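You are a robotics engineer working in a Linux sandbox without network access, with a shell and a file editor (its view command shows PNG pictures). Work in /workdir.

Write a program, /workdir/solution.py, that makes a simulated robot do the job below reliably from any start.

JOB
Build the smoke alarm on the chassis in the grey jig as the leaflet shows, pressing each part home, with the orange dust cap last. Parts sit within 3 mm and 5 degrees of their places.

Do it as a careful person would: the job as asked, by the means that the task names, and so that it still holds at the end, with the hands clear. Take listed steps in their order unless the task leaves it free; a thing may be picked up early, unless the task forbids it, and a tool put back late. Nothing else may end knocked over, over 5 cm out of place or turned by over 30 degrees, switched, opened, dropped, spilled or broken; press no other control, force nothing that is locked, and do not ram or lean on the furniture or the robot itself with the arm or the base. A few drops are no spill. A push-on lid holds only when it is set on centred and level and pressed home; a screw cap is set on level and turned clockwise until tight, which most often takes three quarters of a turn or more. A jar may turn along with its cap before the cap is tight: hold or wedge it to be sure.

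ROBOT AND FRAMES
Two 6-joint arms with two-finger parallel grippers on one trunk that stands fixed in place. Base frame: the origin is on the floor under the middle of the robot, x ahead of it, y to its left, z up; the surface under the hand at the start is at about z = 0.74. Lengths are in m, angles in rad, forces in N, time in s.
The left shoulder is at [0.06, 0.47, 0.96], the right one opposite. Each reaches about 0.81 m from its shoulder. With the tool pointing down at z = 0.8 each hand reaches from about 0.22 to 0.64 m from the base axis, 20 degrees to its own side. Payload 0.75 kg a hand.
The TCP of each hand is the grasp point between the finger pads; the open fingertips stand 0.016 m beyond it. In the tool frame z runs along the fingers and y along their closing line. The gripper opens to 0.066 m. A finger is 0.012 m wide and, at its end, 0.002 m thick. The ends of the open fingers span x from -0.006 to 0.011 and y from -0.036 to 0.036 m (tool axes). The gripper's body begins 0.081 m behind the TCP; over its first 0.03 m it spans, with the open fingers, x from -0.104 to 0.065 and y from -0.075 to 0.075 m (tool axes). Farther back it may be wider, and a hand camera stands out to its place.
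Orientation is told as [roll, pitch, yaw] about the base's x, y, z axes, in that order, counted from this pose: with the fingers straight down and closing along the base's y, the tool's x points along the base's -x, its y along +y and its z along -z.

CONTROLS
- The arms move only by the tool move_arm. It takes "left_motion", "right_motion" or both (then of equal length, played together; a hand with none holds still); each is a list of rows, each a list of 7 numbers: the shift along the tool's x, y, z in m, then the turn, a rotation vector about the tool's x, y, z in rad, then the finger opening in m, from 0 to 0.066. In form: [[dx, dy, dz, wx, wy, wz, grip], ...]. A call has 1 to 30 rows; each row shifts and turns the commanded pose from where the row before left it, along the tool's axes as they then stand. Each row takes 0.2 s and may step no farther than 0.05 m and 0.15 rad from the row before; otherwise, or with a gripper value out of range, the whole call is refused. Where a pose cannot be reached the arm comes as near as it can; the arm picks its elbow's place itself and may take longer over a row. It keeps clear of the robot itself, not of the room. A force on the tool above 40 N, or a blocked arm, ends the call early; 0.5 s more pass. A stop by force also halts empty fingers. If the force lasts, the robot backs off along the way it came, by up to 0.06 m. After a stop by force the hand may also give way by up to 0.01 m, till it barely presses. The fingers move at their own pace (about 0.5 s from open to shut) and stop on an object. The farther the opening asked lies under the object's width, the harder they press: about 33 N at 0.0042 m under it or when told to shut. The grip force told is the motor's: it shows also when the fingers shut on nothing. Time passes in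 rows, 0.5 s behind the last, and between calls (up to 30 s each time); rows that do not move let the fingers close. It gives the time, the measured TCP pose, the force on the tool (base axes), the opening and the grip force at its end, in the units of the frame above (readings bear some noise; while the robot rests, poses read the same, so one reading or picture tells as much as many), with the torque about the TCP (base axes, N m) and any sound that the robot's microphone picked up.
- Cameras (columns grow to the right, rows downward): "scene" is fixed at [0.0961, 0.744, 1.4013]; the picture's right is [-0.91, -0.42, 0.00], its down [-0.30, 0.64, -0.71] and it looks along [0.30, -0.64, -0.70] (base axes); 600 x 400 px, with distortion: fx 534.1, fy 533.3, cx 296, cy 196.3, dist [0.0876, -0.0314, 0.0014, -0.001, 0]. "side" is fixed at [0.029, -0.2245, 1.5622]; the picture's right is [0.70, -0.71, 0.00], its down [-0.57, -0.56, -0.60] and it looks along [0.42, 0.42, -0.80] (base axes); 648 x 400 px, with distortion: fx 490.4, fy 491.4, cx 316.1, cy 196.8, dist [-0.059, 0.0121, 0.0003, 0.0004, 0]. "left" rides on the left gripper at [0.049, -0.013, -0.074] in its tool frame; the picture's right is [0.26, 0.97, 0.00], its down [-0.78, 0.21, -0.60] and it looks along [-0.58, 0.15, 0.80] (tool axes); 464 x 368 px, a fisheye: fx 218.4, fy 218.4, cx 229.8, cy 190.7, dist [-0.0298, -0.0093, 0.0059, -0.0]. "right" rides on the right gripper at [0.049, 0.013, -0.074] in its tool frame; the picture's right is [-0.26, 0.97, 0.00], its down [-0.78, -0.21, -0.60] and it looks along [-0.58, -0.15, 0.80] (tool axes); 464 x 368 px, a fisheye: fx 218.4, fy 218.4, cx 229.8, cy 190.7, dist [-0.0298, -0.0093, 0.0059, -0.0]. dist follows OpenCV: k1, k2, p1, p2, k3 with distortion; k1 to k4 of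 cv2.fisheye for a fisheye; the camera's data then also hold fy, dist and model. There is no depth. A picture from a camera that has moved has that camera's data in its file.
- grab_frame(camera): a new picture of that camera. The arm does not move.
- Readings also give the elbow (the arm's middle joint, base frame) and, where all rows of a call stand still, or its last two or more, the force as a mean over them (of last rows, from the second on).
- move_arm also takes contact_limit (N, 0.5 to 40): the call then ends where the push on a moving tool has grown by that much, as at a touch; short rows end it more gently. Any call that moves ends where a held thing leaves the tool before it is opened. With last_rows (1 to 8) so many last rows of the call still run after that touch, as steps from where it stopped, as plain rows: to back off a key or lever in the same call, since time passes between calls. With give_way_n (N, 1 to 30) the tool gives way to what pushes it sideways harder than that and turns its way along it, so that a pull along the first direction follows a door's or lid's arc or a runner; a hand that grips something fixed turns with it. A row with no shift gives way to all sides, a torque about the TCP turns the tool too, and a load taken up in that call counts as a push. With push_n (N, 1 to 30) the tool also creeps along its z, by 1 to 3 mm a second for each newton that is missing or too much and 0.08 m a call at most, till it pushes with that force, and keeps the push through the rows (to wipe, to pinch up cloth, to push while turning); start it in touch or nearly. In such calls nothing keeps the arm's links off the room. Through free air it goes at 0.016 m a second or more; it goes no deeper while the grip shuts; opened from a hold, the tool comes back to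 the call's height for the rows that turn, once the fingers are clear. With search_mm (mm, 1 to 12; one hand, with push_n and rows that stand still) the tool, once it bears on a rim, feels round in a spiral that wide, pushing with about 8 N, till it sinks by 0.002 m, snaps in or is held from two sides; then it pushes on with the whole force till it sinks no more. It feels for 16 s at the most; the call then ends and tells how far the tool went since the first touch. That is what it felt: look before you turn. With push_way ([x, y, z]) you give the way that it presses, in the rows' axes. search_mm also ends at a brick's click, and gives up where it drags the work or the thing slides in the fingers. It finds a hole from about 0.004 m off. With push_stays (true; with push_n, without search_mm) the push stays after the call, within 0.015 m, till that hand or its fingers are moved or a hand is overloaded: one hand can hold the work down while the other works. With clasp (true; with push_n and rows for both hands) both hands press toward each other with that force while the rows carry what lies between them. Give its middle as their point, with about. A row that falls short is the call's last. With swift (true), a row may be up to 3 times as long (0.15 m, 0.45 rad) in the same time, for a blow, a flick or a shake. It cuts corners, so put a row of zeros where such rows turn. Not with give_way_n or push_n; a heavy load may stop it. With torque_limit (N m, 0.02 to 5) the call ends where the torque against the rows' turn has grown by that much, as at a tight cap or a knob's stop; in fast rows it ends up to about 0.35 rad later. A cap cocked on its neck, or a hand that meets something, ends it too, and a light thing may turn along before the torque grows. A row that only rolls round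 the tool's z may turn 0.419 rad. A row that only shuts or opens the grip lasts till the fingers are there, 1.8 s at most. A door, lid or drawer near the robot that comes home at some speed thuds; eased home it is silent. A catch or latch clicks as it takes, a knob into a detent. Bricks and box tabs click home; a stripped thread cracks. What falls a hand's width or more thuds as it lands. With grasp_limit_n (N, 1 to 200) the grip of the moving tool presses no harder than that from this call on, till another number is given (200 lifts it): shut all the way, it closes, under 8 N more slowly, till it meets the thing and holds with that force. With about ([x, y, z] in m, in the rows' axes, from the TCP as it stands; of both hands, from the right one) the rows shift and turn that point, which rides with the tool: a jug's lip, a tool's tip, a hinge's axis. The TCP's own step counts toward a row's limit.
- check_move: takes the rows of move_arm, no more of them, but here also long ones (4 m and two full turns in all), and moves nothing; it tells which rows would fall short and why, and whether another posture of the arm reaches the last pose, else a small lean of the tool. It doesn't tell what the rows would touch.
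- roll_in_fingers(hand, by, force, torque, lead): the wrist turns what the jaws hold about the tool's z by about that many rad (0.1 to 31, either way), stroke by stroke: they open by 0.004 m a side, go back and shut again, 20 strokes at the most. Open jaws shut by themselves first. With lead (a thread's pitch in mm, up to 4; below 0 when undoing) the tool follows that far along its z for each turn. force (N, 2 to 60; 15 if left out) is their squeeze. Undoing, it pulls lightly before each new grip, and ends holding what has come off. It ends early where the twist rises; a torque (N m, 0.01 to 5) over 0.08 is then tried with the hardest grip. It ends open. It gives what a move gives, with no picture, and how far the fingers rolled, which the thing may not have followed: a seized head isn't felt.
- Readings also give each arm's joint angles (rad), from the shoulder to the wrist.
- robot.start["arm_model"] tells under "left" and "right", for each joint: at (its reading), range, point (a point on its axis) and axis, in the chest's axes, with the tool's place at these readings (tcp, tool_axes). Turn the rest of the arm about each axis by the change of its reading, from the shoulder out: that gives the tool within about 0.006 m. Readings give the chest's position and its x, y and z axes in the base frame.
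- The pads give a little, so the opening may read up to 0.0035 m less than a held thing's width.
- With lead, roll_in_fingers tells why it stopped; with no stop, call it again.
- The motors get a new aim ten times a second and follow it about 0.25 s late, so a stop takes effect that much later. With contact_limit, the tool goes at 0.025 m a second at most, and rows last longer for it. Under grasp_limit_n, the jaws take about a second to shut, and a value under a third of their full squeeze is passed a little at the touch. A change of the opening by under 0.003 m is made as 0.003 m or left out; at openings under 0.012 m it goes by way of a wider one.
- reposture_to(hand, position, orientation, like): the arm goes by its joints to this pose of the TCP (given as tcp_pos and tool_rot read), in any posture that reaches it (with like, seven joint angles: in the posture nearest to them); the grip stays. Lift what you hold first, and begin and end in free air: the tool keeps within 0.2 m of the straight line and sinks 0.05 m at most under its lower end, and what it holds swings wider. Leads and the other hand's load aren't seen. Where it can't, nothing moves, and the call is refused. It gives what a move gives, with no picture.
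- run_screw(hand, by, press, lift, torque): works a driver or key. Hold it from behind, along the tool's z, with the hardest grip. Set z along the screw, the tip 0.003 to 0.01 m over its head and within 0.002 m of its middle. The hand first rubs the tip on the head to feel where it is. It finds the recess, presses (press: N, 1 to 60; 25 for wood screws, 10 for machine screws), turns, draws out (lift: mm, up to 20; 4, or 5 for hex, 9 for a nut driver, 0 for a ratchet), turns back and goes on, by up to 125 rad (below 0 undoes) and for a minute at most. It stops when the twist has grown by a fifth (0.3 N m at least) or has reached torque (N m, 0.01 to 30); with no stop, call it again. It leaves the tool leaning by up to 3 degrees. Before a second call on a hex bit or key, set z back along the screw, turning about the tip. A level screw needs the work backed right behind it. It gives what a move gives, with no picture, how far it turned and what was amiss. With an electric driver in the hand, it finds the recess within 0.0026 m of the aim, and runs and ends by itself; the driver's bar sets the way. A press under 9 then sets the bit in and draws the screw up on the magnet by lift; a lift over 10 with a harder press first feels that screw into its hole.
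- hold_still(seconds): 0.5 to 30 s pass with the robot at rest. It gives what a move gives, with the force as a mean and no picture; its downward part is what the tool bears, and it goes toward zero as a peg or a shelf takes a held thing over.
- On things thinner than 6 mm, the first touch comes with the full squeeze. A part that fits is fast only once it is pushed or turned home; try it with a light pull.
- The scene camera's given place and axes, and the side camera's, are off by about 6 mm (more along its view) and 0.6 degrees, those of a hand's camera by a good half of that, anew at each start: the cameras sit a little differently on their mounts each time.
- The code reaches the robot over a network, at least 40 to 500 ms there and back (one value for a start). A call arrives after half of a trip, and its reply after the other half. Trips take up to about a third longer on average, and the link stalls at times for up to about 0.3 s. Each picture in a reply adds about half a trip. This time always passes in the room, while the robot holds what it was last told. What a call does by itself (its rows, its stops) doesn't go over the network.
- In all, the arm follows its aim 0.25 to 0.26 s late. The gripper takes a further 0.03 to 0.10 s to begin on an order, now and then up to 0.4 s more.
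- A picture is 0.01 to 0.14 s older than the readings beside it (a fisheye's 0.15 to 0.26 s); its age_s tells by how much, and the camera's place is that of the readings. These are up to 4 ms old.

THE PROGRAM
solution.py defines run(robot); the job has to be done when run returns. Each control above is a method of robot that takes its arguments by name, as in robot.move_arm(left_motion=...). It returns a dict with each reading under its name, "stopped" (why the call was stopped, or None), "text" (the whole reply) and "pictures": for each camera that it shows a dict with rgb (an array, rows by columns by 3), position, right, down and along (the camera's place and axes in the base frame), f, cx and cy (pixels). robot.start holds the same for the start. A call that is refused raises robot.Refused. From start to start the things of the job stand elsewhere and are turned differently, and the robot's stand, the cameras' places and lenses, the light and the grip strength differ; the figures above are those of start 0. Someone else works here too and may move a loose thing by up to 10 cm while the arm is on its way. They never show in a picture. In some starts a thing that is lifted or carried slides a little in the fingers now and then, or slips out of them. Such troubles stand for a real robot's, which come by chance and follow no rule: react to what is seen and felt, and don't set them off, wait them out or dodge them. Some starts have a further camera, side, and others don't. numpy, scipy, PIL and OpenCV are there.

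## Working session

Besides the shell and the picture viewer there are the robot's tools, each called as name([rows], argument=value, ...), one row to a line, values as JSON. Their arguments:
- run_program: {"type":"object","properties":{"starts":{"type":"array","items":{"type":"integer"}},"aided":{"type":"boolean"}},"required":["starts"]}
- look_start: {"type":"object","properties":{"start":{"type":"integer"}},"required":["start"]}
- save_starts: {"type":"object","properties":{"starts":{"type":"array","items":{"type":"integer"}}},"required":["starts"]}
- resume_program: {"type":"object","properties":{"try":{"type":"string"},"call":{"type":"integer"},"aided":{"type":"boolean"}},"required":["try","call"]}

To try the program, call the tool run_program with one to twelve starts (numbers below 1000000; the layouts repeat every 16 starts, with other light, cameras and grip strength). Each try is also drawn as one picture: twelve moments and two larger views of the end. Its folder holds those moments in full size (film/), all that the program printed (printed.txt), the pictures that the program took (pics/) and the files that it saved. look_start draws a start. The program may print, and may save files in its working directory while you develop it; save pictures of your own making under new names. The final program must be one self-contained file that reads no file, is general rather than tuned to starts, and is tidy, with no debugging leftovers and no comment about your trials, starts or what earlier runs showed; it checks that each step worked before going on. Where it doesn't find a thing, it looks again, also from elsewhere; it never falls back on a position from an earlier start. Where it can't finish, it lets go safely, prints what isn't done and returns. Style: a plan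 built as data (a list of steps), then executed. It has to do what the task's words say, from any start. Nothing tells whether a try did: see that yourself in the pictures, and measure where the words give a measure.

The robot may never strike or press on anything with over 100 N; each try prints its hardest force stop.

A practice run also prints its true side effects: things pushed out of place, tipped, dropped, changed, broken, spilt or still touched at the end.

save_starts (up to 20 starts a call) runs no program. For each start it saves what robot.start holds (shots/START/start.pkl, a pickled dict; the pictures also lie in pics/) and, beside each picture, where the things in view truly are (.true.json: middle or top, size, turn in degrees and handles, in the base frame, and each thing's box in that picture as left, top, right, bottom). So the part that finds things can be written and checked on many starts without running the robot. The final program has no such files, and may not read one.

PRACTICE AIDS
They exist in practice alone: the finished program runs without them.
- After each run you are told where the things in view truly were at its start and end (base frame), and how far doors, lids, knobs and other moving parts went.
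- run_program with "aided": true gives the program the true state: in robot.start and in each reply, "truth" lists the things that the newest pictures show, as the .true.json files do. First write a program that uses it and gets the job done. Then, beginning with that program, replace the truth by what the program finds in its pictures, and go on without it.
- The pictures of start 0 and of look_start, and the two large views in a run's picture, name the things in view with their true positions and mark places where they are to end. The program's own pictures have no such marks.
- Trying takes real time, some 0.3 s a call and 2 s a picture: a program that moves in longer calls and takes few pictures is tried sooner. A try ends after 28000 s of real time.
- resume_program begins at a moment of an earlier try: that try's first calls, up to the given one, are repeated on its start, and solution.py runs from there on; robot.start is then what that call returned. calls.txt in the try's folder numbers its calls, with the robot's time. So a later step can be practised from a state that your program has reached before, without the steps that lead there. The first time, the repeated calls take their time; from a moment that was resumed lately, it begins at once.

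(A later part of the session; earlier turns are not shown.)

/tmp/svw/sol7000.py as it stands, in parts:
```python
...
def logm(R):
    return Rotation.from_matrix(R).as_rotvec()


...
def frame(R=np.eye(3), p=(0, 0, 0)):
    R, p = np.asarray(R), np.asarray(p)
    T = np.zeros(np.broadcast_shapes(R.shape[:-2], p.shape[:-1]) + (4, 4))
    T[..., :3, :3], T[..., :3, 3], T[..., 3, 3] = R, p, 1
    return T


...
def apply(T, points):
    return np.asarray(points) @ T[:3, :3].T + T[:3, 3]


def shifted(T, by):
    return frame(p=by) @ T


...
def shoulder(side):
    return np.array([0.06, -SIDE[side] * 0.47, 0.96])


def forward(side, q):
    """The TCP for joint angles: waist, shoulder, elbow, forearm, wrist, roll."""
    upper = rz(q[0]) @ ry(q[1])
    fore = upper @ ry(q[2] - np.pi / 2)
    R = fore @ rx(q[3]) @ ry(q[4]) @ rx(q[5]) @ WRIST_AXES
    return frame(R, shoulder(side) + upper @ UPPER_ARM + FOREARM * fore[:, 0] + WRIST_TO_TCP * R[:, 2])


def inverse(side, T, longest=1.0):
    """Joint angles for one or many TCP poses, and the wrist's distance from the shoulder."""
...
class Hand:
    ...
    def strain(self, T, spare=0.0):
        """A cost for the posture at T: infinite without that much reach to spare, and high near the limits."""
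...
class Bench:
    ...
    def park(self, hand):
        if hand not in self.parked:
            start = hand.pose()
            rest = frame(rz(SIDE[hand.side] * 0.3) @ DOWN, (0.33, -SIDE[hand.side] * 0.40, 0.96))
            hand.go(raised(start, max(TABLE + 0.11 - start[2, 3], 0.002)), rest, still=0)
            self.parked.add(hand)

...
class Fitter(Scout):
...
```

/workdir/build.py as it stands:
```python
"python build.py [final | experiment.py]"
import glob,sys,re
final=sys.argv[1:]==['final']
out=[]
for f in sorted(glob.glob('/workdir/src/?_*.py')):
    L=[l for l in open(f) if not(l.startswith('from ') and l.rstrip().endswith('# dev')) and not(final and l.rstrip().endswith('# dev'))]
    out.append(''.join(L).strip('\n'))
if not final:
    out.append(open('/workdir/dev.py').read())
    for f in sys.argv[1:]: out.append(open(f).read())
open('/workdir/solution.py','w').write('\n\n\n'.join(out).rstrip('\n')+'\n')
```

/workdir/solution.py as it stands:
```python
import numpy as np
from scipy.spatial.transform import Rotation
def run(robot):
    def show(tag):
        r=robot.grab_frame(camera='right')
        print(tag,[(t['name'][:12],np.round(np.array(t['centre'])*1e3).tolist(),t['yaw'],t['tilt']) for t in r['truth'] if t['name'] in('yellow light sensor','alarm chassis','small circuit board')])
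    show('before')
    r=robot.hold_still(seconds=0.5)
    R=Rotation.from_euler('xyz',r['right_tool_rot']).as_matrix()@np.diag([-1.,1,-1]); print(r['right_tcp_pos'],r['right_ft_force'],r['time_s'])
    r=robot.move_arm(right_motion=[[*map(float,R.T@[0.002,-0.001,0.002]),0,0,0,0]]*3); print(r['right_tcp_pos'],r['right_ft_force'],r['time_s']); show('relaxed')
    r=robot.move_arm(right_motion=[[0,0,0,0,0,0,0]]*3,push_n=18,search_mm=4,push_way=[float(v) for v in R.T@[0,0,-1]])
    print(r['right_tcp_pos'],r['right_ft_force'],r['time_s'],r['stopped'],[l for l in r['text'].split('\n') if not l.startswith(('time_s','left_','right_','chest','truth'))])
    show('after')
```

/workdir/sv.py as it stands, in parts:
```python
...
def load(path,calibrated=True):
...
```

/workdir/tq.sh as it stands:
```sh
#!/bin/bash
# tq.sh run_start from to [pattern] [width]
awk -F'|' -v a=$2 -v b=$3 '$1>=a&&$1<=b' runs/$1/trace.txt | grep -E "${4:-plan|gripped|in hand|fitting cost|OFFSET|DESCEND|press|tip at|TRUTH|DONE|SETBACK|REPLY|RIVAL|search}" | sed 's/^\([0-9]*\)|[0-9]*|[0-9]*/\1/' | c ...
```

View /workdir/v/a.png

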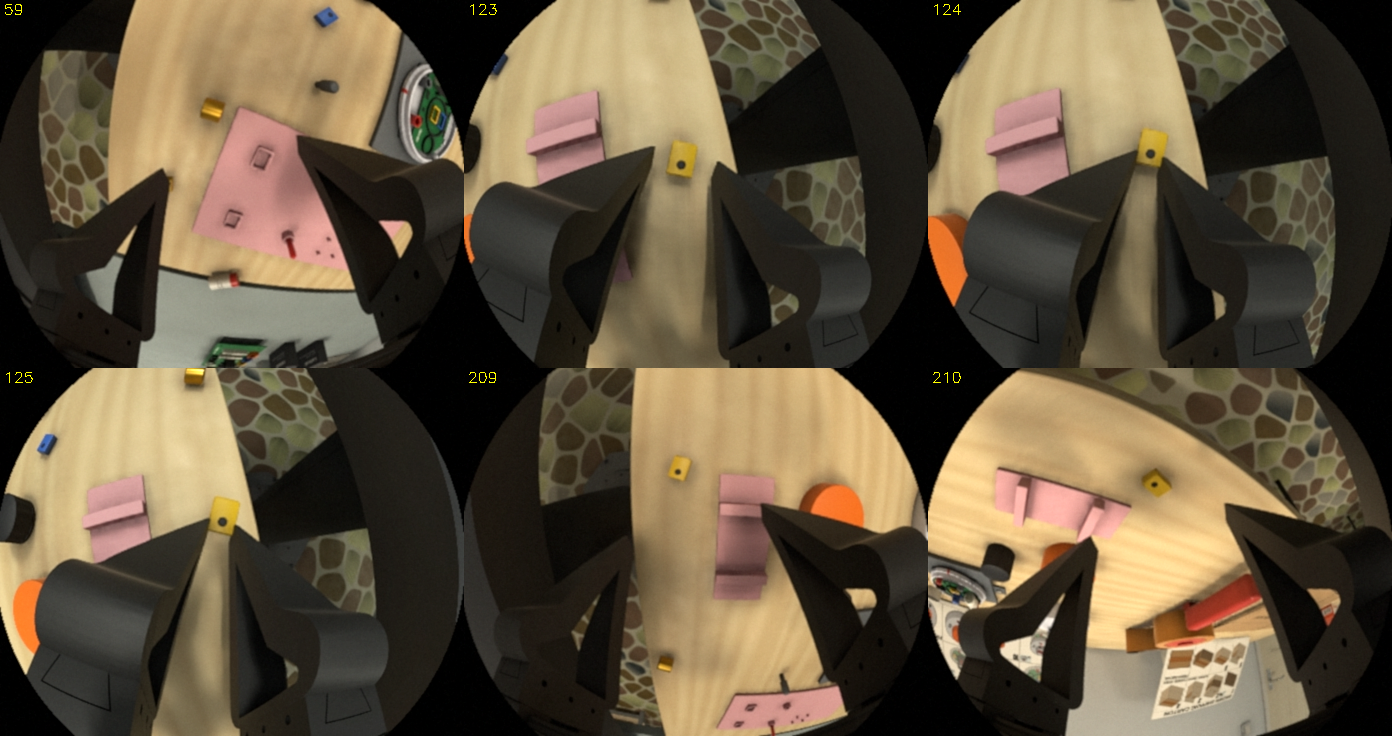

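```bash
cd /workdir && cat > t47.py <<'E'
from rp import *
def pts(side,q):
    up=rz(q[0])@ry(q[1]); fore=up@ry(q[2]-np.pi/2); e=shoulder(side)+up@UPPER_ARM; w=e+FOREARM*fore[:,0]; T=forward(side,q)
    return e,w,T
for run in '010_start8 016_start27 021_start19 022_start24'.split():
    M=pickle.load(open(f'runs/{run}/moves.pkl','rb')); seen=0
    for m in M:
        if m['stopped'] and seen<5:
            seen+=1; e,w,T=pts(m['side'],m['after']); print(run,m['side'],'elbow',(e*1e3).round(),'wrist',(w*1e3).round(),'tcp',(T[:3,3]*1e3).round(),'x',T[:3,0],'q',m['after'])
W=[]
for d in glob.glob('runs/02*/moves.pkl')+glob.glob('runs/01[69]*/moves.pkl'):
    for m in pickle.load(open(d,'rb')):
        if not m['stopped']:
            e,w,T=pts(m['side'],m['after']); s=-SIDE[m['side']]
            if w[0]<0.27 and s*w[1]<0.2: W.append((m['side'][0],(w*1e3).round(-1).tolist()))
print(sorted(set((a,tuple(b)) for a,b in W),key=lambda t:t[1])[:40])
E
python t47.py; grep -h "robot's body" runs/0{10_start8,16_start27,21_start19}/trace.txt | cut -c1-190 | head -8
```

```text
016_start27 left elbow [  223.   339.  1183.] wrist [ 370.  221.  950.] tcp [ 358.  261.  755.] x [-0.18  0.96  0.21] q [-0.68  0.56  1.91  0.16  0.86  0.59]
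016_start27 left elbow [  221.   350.  1191.] wrist [ 370.  240.  954.] tcp [ 361.  278.  758.] x [ 0.2  -0.96 -0.19] q [-0.64  0.52  1.96  0.17  0.82 -2.54]
016_start27 left elbow [  224.   400.  1209.] wrist [ 361.  341.  949.] tcp [ 378.  281.  759.] x [ 0.22 -0.93  0.31] q [-0.4   0.43  2.19 -0.68  0.4  -1.59]
016_start27 left elbow [  222.   389.  1206.] wrist [ 364.  318.  951.] tcp [ 380.  260.  761.] x [-0.25  0.92 -0.31] q [-0.46  0.44  2.15 -0.61  0.41  1.39]
016_start27 left elbow [  230.   337.  1177.] wrist [ 385.  215.  950.] tcp [ 372.  256.  755.] x [-0.23  0.95  0.21] q [-0.66  0.59  1.84  0.15  0.9   0.56]
021_start19 left elbow [  143.   218.  1112.] wrist [227. -35. 976.] tcp [ 236.   81.  814.] x [ 0.15  0.8   0.58] q [-1.25  0.85  1.19  0.23  1.68  0.44]
021_start19 left elbow [  164.   360.  1226.] wrist [ 278.  239.  977.] tcp [ 215.  114.  833.] x [-0.01  0.76 -0.65] q [-0.82  0.32  2.23 -1.27  0.76  1.91]
021_start19 left elbow [  136.   235.  1140.] wrist [ 219.  -23. 1011.] tcp [ 221.   56.  827.] x [ 0.24  0.89  0.38] q [-1.26  0.74  1.27  0.13  1.51  0.53]
021_start19 left elbow [  159.   312.  1202.] wrist [ 259.  152.  969.] tcp [ 219.   16.  827.] x [-0.09  0.73 -0.67] q [-1.01  0.46  2.   -1.42  0.56  1.77]
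021_start19 right elbow [ 142. -296. 1198.] wrist [ 241.  -86. 1008.] tcp [228. -20. 820.] x [ 0.09 -0.94 -0.34] q [ 1.13  0.48  1.77  0.34  0.63 -0.79]
022_start24 left elbow [  147.   201.  1077.] wrist [230. -53. 942.] tcp [ 260.   56.  778.] x [ 0.26  0.78  0.57] q [-1.26  0.98  1.06  0.32  1.62  0.56]
022_start24 left elbow [  142.   200.  1077.] wrist [221. -58. 944.] tcp [ 255.   56.  783.] x [ 0.32  0.74  0.59] q [-1.28  0.98  1.05  0.34  1.66  0.61]
022_start24 left elbow [  142.   200.  1077.] wrist [220. -58. 944.] tcp [ 255.   56.  783.] x [ 0.32  0.74  0.59] q [-1.28  0.98  1.05  0.34  1.66  0.61]
022_start24 left elbow [  142.   199.  1076.] wrist [220. -58. 944.] tcp [ 255.   56.  783.] x [ 0.32  0.74  0.59] q [-1.28  0.98  1.04  0.34  1.66  0.61]
022_start24 left elbow [  141.   200.  1079.] wrist [218. -57. 945.] tcp [ 257.   57.  785.] x [ 0.31  0.74  0.6 ] q [-1.28  0.98  1.06  0.36  1.65  0.61]
[('l', (210.0, -50.0, 1020.0)), ('l', (210.0, -20.0, 1050.0)), ('l', (210.0, 10.0, 1120.0)), ('l', (210.0, 30.0, 1040.0)), ('l', (210.0, 50.0, 1030.0)), ('l', (210.0, 80.0, 1020.0)), ('l', (220.0, -70.0, 980.0)), ('l', (220.0, -60.0, 960.0)), ('l', (220.0, -60.0, 970.0)), ('l', (220.0, -50.0, 950.0)), ('l', (220.0, -20.0, 1020.0)), ('l', (220.0, -0.0, 1050.0)), ('l', (220.0, 20.0, 1040.0)), ('r', (220.0, 60.0, 990.0)), ('r', (220.0, 70.0, 990.0)), ('l', (220.0, 70.0, 1020.0)), ('l', (220.0, 70.0, 1040.0)), ('l', (220.0, 80.0, 1000.0)), ('l', (220.0, 80.0, 1020.0)), ('l', (220.0, 80.0, 1040.0)), ('l', (220.0, 80.0, 1060.0)), ('l', (220.0, 90.0, 1040.0)), ('l', (220.0, 90.0, 1050.0)), ('l', (220.0, 100.0, 1000.0)), ('l', (220.0, 100.0, 1020.0)), ('l', (220.0, 110.0, 1000.0)), ('l', (220.0, 110.0, 1020.0)), ('l', (220.0, 110.0, 1050.0)), ('l', (220.0, 120.0, 1010.0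)), ('l', (220.0, 120.0, 1020.0)), ('l', (220.0, 190.0, 1030.0)), ('l', (230.0, -50.0, 940.0)), ('l', (230.0, -50.0, 980.0)), ('l', (230.0, -40.0, 980.0)), ('r', (230.0, -20.0, 1120.0)), ('l', (230.0, -10.0, 1000.0)), ('l', (230.0, 20.0, 1070.0)), ('l', (230.0, 50.0, 1010.0)), ('l', (230.0, 50.0, 1050.0)), ('r', (230.0, 70.0, 990.0))]
41|194|21 REPLY right hand out of reach, approached as far as the arm can: row 9 (row 9: the arm would meet the robot's body; short by 0.004 m and 0.07 rad) [right hand out of reach, approac
156|1101|171 REPLY left hand out of reach, approached as far as the arm can: row 14 (row 14: the arm would meet the robot's body; short by 0.001 m and 0.052 rad)
157|1110|172 REPLY left hand out of reach, approached as far as the arm can: row 7 (row 7: the arm would meet the robot's body; short by 0.002 m and 0.122 rad)
157|1114|172 REPLY left hand out of reach, approached as far as the arm can: row 2 (row 2: the arm would meet the robot's body; short by 0.003 m and 0.035 rad)
157|1118|172 REPLY left hand out of reach, approached as far as the arm can: row 1 (row 1: the arm would meet the robot's body; short by 0.013 m and 0.017 rad)
157|1122|172 REPLY left hand out of reach, approached as far as the arm can: row 1 (row 1: the arm would meet the robot's body; short by 0.019 m and 0.017 rad)
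157|1125|172 REPLY left hand out of reach, approached as far as the arm can: row 1 (row 1: the arm would meet the robot's body; short by 0.025 m and 0.035 rad)
157|1129|172 REPLY left hand out of reach, approached as far as the arm can: row 1 (row 1: the arm would meet the robot's body; short by 0.024 m and 0.017 rad)
```

```bash
cd /workdir && cat > x7.py <<'E'
def run(robot):
    job=Fitter(robot); rng=np.random.default_rng(1); out=[]
    for hand in job.hands: job.park(hand)
    for hand in job.hands:
        n=0; C=forward(hand.side,hand.command)
        while n<130:
            R=rz(rng.uniform(0,6.28))@ry(rng.uniform(-48,48)*DEG)@DOWN; p=np.array([0.38,-SIDE[hand.side]*rng.uniform(-0.2,0.3),rng.uniform(0.76,0.86)])
            A=frame(R,p); B=shifted(A,[-0.24,0,0])
            if not np.isfinite(hand.strain(A)): continue
            q0,q1=hand.command,inverse(hand.side,A)[0]
            P=[forward(hand.side,q) for q in np.linspace(q0,q1,9)]+[shifted(A,[-0.012*k,0,0]) for k in range(1,21)]
            rows=[[*map(float,np.r_[s[:3,3],logm(s[:3,:3])]),0.03] for s in (inv(a)@b for a,b in zip(P,P[1:]))]
            try: r=robot.check_move(**{hand.side+'_motion':rows})
            except robot.Refused as e: r=dict(text='REF '+str(e))
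            out.append((hand.side,A,r['text'])); n+=1
    pickle.dump(out,open('body.pkl','wb'))
E
python build.py x0.py x7.py
```

```text
(no output)
```

run_program(starts=[8], aided=true)

```text
start 8: the program ran to its end; ended at 39 s after 262 calls; force stops 0; side effects: none; picture: runs/025_start8/film.png
truly, at the start (base frame, m): insect screen middle [0.632, -0.163, 0.749], turned 74.0 degrees; test plunger middle [0.397, -0.093, 0.756], turned -58.0 degrees; red light pipe middle [0.422, -0.23, 0.761], turned 84.0 degrees; small circuit board middle [0.307, -0.042, 0.747], turned -97.0 degrees; blue light emitter middle [0.387, -0.035, 0.744], turned 148.0 degrees; yellow light sensor middle [0.299, -0.206, 0.744], turned 99.0 degrees; lithium cell middle [0.38, -0.313, 0.748], turned 89.0 degrees; brass horn middle [0.326, -0.136, 0.748], turned 85.0 degrees; smoke chamber middle [0.414, 0.022, 0.753], turned 180.0 degrees; alarm cover middle [0.577, 0.119, 0.764], turned 178.0 degrees; orange dust cap middle [0.395, 0.096, 0.75], turned -74.0 degrees; pink parts holder middle [0.455, -0.202, 0.747], turned -96.0 degrees; pink board rest middle [0.325, 0.07, 0.747], turned -90.0 degrees; alarm chassis middle [0.52, -0.06, 0.758], turned -90.0 degrees; standby battery middle [0.575, -0.57, 0.771], turned -88.0 degrees; main circuit board middle [0.465, -0.615, 0.769], turned -90.0 degrees
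truly, at the end (base frame, m): insect screen middle [0.632, -0.163, 0.749], turned 74.0 degrees; test plunger middle [0.397, -0.093, 0.756], turned -58.0 degrees; red light pipe middle [0.422, -0.23, 0.761], turned 84.0 degrees; small circuit board middle [0.307, -0.042, 0.747], turned -97.0 degrees; blue light emitter middle [0.387, -0.035, 0.744], turned 148.0 degrees; yellow light sensor middle [0.299, -0.206, 0.744], turned 99.0 degrees; lithium cell middle [0.38, -0.313, 0.748], turned 89.0 degrees; brass horn middle [0.326, -0.136, 0.748], turned 85.0 degrees; smoke chamber middle [0.414, 0.022, 0.753], turned 180.0 degrees; alarm cover middle [0.577, 0.119, 0.764], turned 178.0 degrees; orange dust cap middle [0.395, 0.096, 0.75], turned -74.0 degrees; brown shipping carton right bottom flap middle [0.338, 0.54, 0.745], turned to -0.0 degrees (shut 90.0, open 0.0); red tape gun middle [0.474, 0.312, 0.769], turned 5.0 degrees; brown shipping carton back bottom flap middle [0.334, 0.575, 0.752], turned to 0.0 degrees (shut 90.0, open 0.0); brown shipping carton right wall middle [0.44, 0.54, 0.745], turned to 2.0 degrees (shut 90.0, open 0.0); brown shipping carton back wall middle [0.44, 0.575, 0.752], turned to 178.0 degrees (shut 90.0, open 0.0)
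truly, parts that move: brown shipping carton right bottom flap turns from 90 (shut) to 0 (open) degrees: -0 at the start, -0 to -0 on the way, -0 at the end; brown shipping carton back bottom flap turns from 90 (shut) to 0 (open) degrees: 0 at the start, 0 to 0 on the way, 0 at the end; brown shipping carton right wall turns from 90 (shut) to 0 (open) degrees: 2 at the start, 2 to 2 on the way, 2 at the end; brown shipping carton back wall turns from 90 (shut) to 0 (open) degrees: 178 at the start, 178 to 178 on the way, 178 at the end
```

```bash
cd /workdir && cat > t48.py <<'E'
from rp import *
import re
O=pickle.load(open('runs/025_start8/body.pkl','rb'))
for o in O[:3]: print(o[2][:420].replace('\n',' / '))
D=[]
for side,A,t in O:
    m=re.search(r"row (\d+): ([^;)]*)",t)
    if m and 'body' in m[2] and int(m[1])>8:
        T=shifted(A,[-0.012*(int(m[1])-8.5),0,0]); D.append((side,T))
print(len(O),len(D))
rows=[]
for side,T in D:
    q=inverse(side,T)[0]; up=rz(q[0])@ry(q[1]); fore=up@ry(q[2]-np.pi/2); e=shoulder(side)+up@UPPER_ARM; w=e+FOREARM*fore[:,0]
    B=apply(T@TIPS,BODY_CLOUD); k=B[:,0].argmin()
    rows.append(np.r_[T[:3,3]*[1,-SIDE[side],1],w*[1,-SIDE[side],1],e[:2]*[1,-SIDE[side]],B[k]*[1,-SIDE[side],1],BODY_CLOUD[k]]*1e3)
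rows=np.array(rows).round().astype(int)
print('tcp | wrist | elbow | nearest body point | which')
for r in rows[np.argsort(rows[:,1])][::4]: print(*r[:3],'|',*r[3:6],'|',*r[6:8],'|',*r[8:11],'|',*r[11:])
E
python t48.py
```

```text
left hand would fall short: row 21, 22, 23, 24, 25, 26, 27, 28 (row 21: the arm would meet the robot's body; short by 0.013 m and 0.0 rad; no clear posture reaches the last pose from here)
left hand would fall short: row 24, 25, 26, 27, 28 (row 24: the arm would meet the robot's body; short by 0.015 m and 0.0 rad; no clear posture reaches the last pose from here)
every row is in reach
260 233
tcp | wrist | elbow | nearest body point | which
206 -131 853 | 169 -10 1008 | 111 243 | 99 -38 898 | 62 75 -127
218 -94 789 | 294 34 923 | 185 237 | 149 -63 920 | -106 75 -97
230 -85 817 | 226 54 960 | 145 258 | 151 65 825 | -106 -75 -127
206 -67 849 | 292 46 989 | 172 265 | 154 -12 952 | 62 75 -97
218 -58 842 | 192 13 1027 | 120 263 | 113 12 921 | 62 -75 -127
230 -51 799 | 233 -8 994 | 144 238 | 149 -129 900 | -106 -75 -97
218 -42 832 | 95 -7 985 | 77 237 | 31 -30 984 | 40 -40 -250
218 -35 821 | 165 -4 1011 | 109 248 | 66 -31 894 | -106 75 -127
218 -29 764 | 278 19 948 | 172 238 | 149 11 863 | 62 75 -97
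266 -21 781 | 194 79 938 | 132 260 | 130 101 939 | 40 40 -250
206 -10 833 | 241 17 1027 | 143 263 | 124 21 926 | 62 75 -97
266 -6 785 | 182 -21 965 | 121 223 | 123 9 978 | 40 -40 -250
218 2 811 | 181 23 1006 | 116 261 | 106 -22 906 | 62 75 -127
218 8 831 | 226 26 1030 | 135 270 | 110 -46 922 | -106 -75 -97
206 16 837 | 294 61 1010 | 169 280 | 158 76 939 | 62 -75 -97
206 25 852 | 196 56 1049 | 116 299 | 109 79 951 | 62 -75 -127
218 30 766 | 227 32 966 | 144 250 | 141 87 850 | 62 75 -97
206 41 835 | 126 12 1016 | 90 260 | 62 31 1029 | 40 -40 -250
218 55 835 | 220 53 1035 | 129 289 | 121 69 917 | 62 -75 -97
278 59 785 | 160 28 943 | 113 238 | 97 52 945 | 40 40 -250
206 71 788 | 277 53 973 | 168 263 | 159 5 887 | 62 -75 -97
218 72 784 | 231 69 983 | 143 276 | 106 20 871 | -106 -75 -97
242 79 802 | 159 104 982 | 107 296 | 96 81 995 | 40 40 -250
206 82 834 | 247 58 1028 | 143 287 | 131 39 928 | 62 75 -97
242 87 773 | 254 101 972 | 156 287 | 148 93 860 | 62 75 -97
230 90 829 | 213 53 1024 | 128 285 | 110 10 916 | -106 75 -127
242 95 762 | 222 111 960 | 143 286 | 134 84 864 | 62 -75 -127
218 103 782 | 283 176 956 | 176 317 | 151 141 884 | 62 75 -97
230 108 811 | 246 6 982 | 151 242 | 154 110 914 | 62 75 -97
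218 121 816 | 123 138 991 | 88 322 | 63 72 864 | -106 75 -127
218 129 782 | 253 117 979 | 153 299 | 111 86 881 | -106 -75 -97
218 137 826 | 257 246 988 | 146 372 | 135 127 952 | -106 -75 -97
206 143 804 | 236 152 1001 | 137 331 | 135 199 894 | 62 -75 -97
206 146 843 | 307 243 985 | 173 366 | 162 207 946 | 62 75 -97
338 150 766 | 194 121 901 | 142 257 | 136 150 897 | -40 40 -250
242 156 780 | 253 266 947 | 170 354 | 166 154 883 | 62 75 -97
194 163 836 | 198 163 1036 | 109 362 | 129 236 918 | 62 75 -97
206 175 773 | 246 164 968 | 153 318 | 105 126 874 | -106 -75 -97
230 179 796 | 274 318 933 | 196 374 | 163 216 898 | 62 75 -97
206 185 855 | 194 45 997 | 123 270 | 121 68 889 | 62 75 -127
194 193 765 | 251 200 957 | 160 329 | 110 258 873 | -106 75 -97
242 194 796 | 243 199 996 | 139 353 | 152 105 880 | -106 -75 -97
230 201 824 | 194 278 1005 | 101 411 | 117 264 897 | 62 -75 -127
242 203 787 | 223 132 973 | 140 304 | 135 89 853 | -106 -75 -127
242 212 816 | 218 116 989 | 134 305 | 142 122 880 | 62 -75 -127
218 214 841 | 150 332 987 | 85 432 | 89 360 983 | 40 -40 -250
278 226 775 | 231 276 963 | 148 370 | 131 273 844 | -106 75 -127
230 232 790 | 191 248 985 | 115 376 | 121 196 885 | 62 75 -127
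314 234 771 | 248 230 959 | 158 345 | 175 300 841 | -106 75 -127
230 241 828 | 229 316 1013 | 103 431 | 154 378 892 | -106 -75 -127
266 244 792 | 164 203 958 | 115 329 | 99 220 964 | 40 -40 -250
218 258 795 | 257 292 988 | 142 396 | 137 287 890 | 62 -75 -97
302 266 776 | 233 192 948 | 154 318 | 148 210 819 | -106 -75 -127
218 272 835 | 265 404 978 | 149 442 | 142 281 966 | -106 75 -97
218 277 848 | 215 251 1046 | 93 423 | 134 209 950 | 62 -75 -127
218 282 836 | 212 352 1023 | 72 461 | 131 411 904 | -106 75 -127
206 286 789 | 204 286 988 | 116 398 | 133 353 899 | 62 75 -127
266 292 760 | 239 181 924 | 166 299 | 165 197 815 | 62 75 -127
254 300 786 | 190 293 975 | 118 391 | 135 327 994 | 40 40 -250
```

```bash
cd /workdir && cat >> t48.py <<'E'
print()
P=np.array([apply(T@TIPS,BODY_CLOUD) for s,T in D]); tip=np.array([(T@TIPS)[0,3] for s,T in D]); wr=np.array([T[0,3]-WRIST_TO_TCP*T[0,2] for s,T in D])
for x0,x1,z0,t0,w0 in [(0.18,0.18,0.9,0.23,0.2),(0.18,0.15,0.88,0.23,0.2),(0.17,0.15,0.88,0.228,0.2),(0.175,0.14,0.87,0.228,0.215),(0.17,0.17,0.87,0.228,0.215),(0.165,0.165,0.87,0.225,0.215)]:
    m=np.minimum((P[:,:50,0]-np.where(P[:,:50,2]<z0,x0,x1)).min(1),np.minimum(tip-t0,wr-w0))*1e3
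    print(x0,x1,z0,t0,w0,'missed',(m>0).sum(),np.sort(m)[-6:].round(),'median',np.median(m).round())
k=np.argsort(-m)[:10]
for i in k: j=P[i,:,0].argmin(); print(m[i].round(),(tip[i]*1e3).round(),(D[i][1][:3,3]*1e3).round(),D[i][1][:3,2],(P[i,j]*1e3).round(),BODY_CLOUD[j]*1e3)
E
python t48.py | tail -17
```

```text
0.18 0.18 0.9 0.23 0.2 missed 1 [-6. -5. -5. -2. -1.  3.] median -46.0
0.18 0.15 0.88 0.23 0.2 missed 1 [-5. -5. -5. -2. -1.  3.] median -38.0
0.17 0.15 0.88 0.228 0.2 missed 10 [  2.   2.   5.   5.   8.  13.] median -32.0
0.175 0.14 0.87 0.228 0.215 missed 8 [  1.   2.   2.   3.   8.  12.] median -31.0
0.17 0.17 0.87 0.228 0.215 missed 9 [  2.   2.   5.   5.   8.  13.] median -39.0
0.165 0.165 0.87 0.225 0.215 missed 11 [  7.   7.   7.  10.  13.  18.] median -34.0
18.0 348.0 [ 338. -243.  769.] [ 0.51 -0.07 -0.86] [ 182. -261.  951.] [ -40.   40. -250.]
13.0 254.0 [ 254. -179.  765.] [ 0.   -0.24 -0.97] [178. -91. 857.] [  62.  -75. -127.]
10.0 322.0 [ 314. -234.  771.] [ 0.33 -0.02 -0.94] [ 175. -300.  841.] [-106.   75. -127.]
7.0 254.0 [ 254.  149.  773.] [ 0.02 -0.43 -0.9 ] [ 172.  286.  829.] [-106.   75. -127.]
7.0 268.0 [ 266.   12.  787.] [ 0.12  0.73 -0.68] [172. -99. 815.] [  62.   75. -127.]
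7.0 254.0 [ 254.  103.  763.] [ 0.01  0.25 -0.97] [172. -20. 845.] [-106.  -75. -127.]
6.0 349.0 [338. -42. 762.] [ 0.58 -0.14 -0.8 ] [163. -41. 927.] [ -40.   40. -250.]
6.0 239.0 [ 242.   77.  774.] [-0.15  0.69 -0.71] [ 171.   51.  877.] [ 62. -75. -97.]
6.0 254.0 [ 254.   62.  765.] [ 0.02  0.16 -0.99] [171. -11. 864.] [  62.   75. -127.]
1.0 241.0 [ 242.  156.  780.] [-0.05 -0.55 -0.83] [ 166.  154.  883.] [ 62.  75. -97.]
```

```bash
cd /workdir && ./tq.sh 022_start21 144 161 'plan|gripped|in hand|TRUTH|truth|SETBACK|REPLY|fit.*cell|mv' 150 | head -50; grep -c "left the tool" runs/*/trace.txt | grep -v ':0'
```

```text
144   fit 144 cell  px 5.24 e 0.76 c 0.91 d [-0.6 1.5 0.1] [-0.3 3.5 0.6]
144 TRUTH cell [350 61 8] -17 0 est-truth [-0.5 0.6 0.1] z axis [0.29 0.96 0]
144 plan cell left cost 0.79 0.75 via False
144     mv l 25 [344.6 65.4 39.3] err [-0.5 2.3 -1.8] [0.1 -0.2 -0] F [-3.3 4.1 1.8]
145   fit 145 cell  px 3.21 e 0.93 c 0.97 d [-0.1 -1.3 3] [-1.4 0.2 -0.2]
145     mv l 3 [345.5 63.5 23.5] err [0.6 0.3 -0.6] [0.2 0.1 0.1] F [-4.1 6.9 1.7]
146   fit 146 cell  px 2.17 e 0.92 c 0.97 d [-0.1 -1.5 2.9] [-0.9 0.1 0.1]
147   fit 147 cell  px 2.17 e 0.89 c 0.96 d [-0.1 -0.6 0.9] [-0.3 0 0.2]
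147 gripped 13.1 hand in part [-0.25 -1.17 -0.49] [0.32 0.41 -1.18] lean 2.97
148   fit 148 cell held px 2.47 e 0.75 c 0.82 d [0.3 -0.7 1] [0.2 -0 0.8]
148 REPLY stopped in row 3 (left hand): the held thing left the tool; the commanded pose is now the measured one
148     mv l 4 [345 61.1 25.6] err [1.1 -1.5 -13.9] [-0.4 -0.1 0.1] F [0.2 -0.8 0]
148 SETBACK stopped in row 3 (left hand): the held thing left the tool; the commanded pose is now the measured one 
148     mv l 7 [346.7 58.5 78.5] err [1.6 -2.4 8.6] [-1 -0.6 -0.2] F [-0.3 0.4 -4.2]
148     mv l 5 [358.6 74.2 83.4] err [3 -4.7 10.7] [-1.1 -0.8 0.1] F [4.7 -6.4 -1.7]
149   fit 149 cell  px 15.55 e 0.93 c 0.93 d [-8.4 2.4 6.2] [-2.8 0.2 -17.1]
149     mv l 18 [338.6 63.1 65.4] err [0.3 1.4 -0.5] [-0.2 -0.2 -0.2] F [4.7 -6.7 -2.9]
150   fit 150 cell  px 5.49 e 0.88 c 0.96 d [0.6 0.4 -4.7] [0.8 -0.1 0.5]
150 TRUTH cell [342 63 8] -17 52 est-truth [-0.8 0.9 0.1] z axis [0.28 0.96 -0]
150 plan cell left cost 1.15 0.54 via False
150     mv l 9 [335.5 67.5 39.4] err [-1.3 2.1 -1.7] [0.5 0.3 0.1] F [-5 7.5 2.1]
151   fit 151 cell  px 3.05 e 0.85 c 0.94 d [0.3 -0 1.9] [0.9 -0.3 0.4]
151     mv l 3 [337.2 65 23.9] err [0.4 -0.4 -0.3] [0 0 -0] F [-0.5 1.1 2.3]
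152   fit 152 cell  px 2.12 e 0.82 c 0.93 d [0 0.3 2.1] [0.6 -0.3 -0]
153   fit 153 cell  px 2.07 e 0.81 c 0.91 d [0.1 0.3 1.1] [1 -0.3 0.4]
153 gripped 13.5 hand in part [0.75 -0.89 0.61] [-0.89 -0.38 -0.89] lean 0.37
154   fit 154 cell held px 2.48 e 0.68 c 0.81 d [-0.3 0.6 -0.1] [1.6 -0.4 -0.8]
154 REPLY stopped in row 3 (left hand): the held thing left the tool; the commanded pose is now the measured one
154     mv l 4 [337.1 64 26.5] err [-0.6 -1.6 -12.8] [-0.3 0.3 -0.2] F [0.6 -1.5 0.6]
154 SETBACK stopped in row 3 (left hand): the held thing left the tool; the commanded pose is now the measured one 
154     mv l 7 [338.8 62 77.7] err [1.6 -2.1 7.7] [-0.7 -0.6 -0] F [-0.4 -0.3 -3.6]
154     mv l 3 [333.5 42.7 80.8] err [1.8 -1.8 7.9] [-0.7 -0.5 0] F [-4.8 7.3 0.7]
155   fit 155 cell  px 15.98 e 0.92 c 0.95 d [1.7 1 1.7] [3 0.7 -15]
155     mv l 16 [343.5 62.1 65.4] err [1.2 -2.1 3.4] [-0.4 -0.5 0.1] F [-6.5 6 0.4]
156   fit 156 cell  px 5.23 e 0.89 c 0.93 d [0.5 -0.9 -0] [-3.2 -6.4 -2.2]
156 TRUTH cell [343 62 8] -16 45 est-truth [-0.4 1 0] z axis [0.27 0.96 0]
156 plan cell left cost 2.63 2.02 via False
156     mv l 43 [338.4 63.1 42.8] err [0.1 -1.4 1.8] [-0.4 0.1 -0.1] F [3.5 -8 -2.4]
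157   fit 157 cell  px 3.25 e 0.95 c 0.97 d [-0.6 -0.7 1.5] [0.2 -0.1 0.3]
157     mv l 4 [338.2 66 22.6] err [0.3 1.4 -1.4] [-0 -0.1 0] F [0.5 0.2 2.6]
158   fit 158 cell  px 2.39 e 0.92 c 0.96 d [-0.5 -0.7 1.1] [0.4 -0.2 0.3]
159   fit 159 cell  px 2.18 e 0.9 c 0.93 d [-0.3 -0.4 0.8] [0.3 -0.1 0.5]
159 gripped 15.1 hand in part [-0.25 -0.54 0.76] [0.06 -0.81 -0.53] lean 22.92
160   fit 160 cell held px 2.5 e 0.72 c 0.66 d [0.1 0.7 1.5] [-2.7 0.8 -0.1]
160     mv l 4 [337 65.7 39.3] err [-0 0.6 0.7] [0.1 0.1 0.3] F [1.1 -2 -3.6]
161   fit 161 cell held px 3.42 e 0.79 c 0.69 d [-0.3 -0.7 0.8] [-1.2 0.3 -0.1]
161 in hand [-0.17 -0.31 -0.69] [-0.96 0 0.29] 15.1
161   truth cell [342 64 39] -15 45 est-truth [-1 0.2 1.1] z axis [0.27 0.96 -0.04]
161     mv l 17 [465.3 122.3 65.4] err [-0.9 0.1 -1.5] [0.2 0.4 0.1] F [-5.7 5.3 0.9]
runs/016_start19/trace.txt:1
runs/021_start17/trace.txt:2
runs/022_start21/trace.txt:4
```

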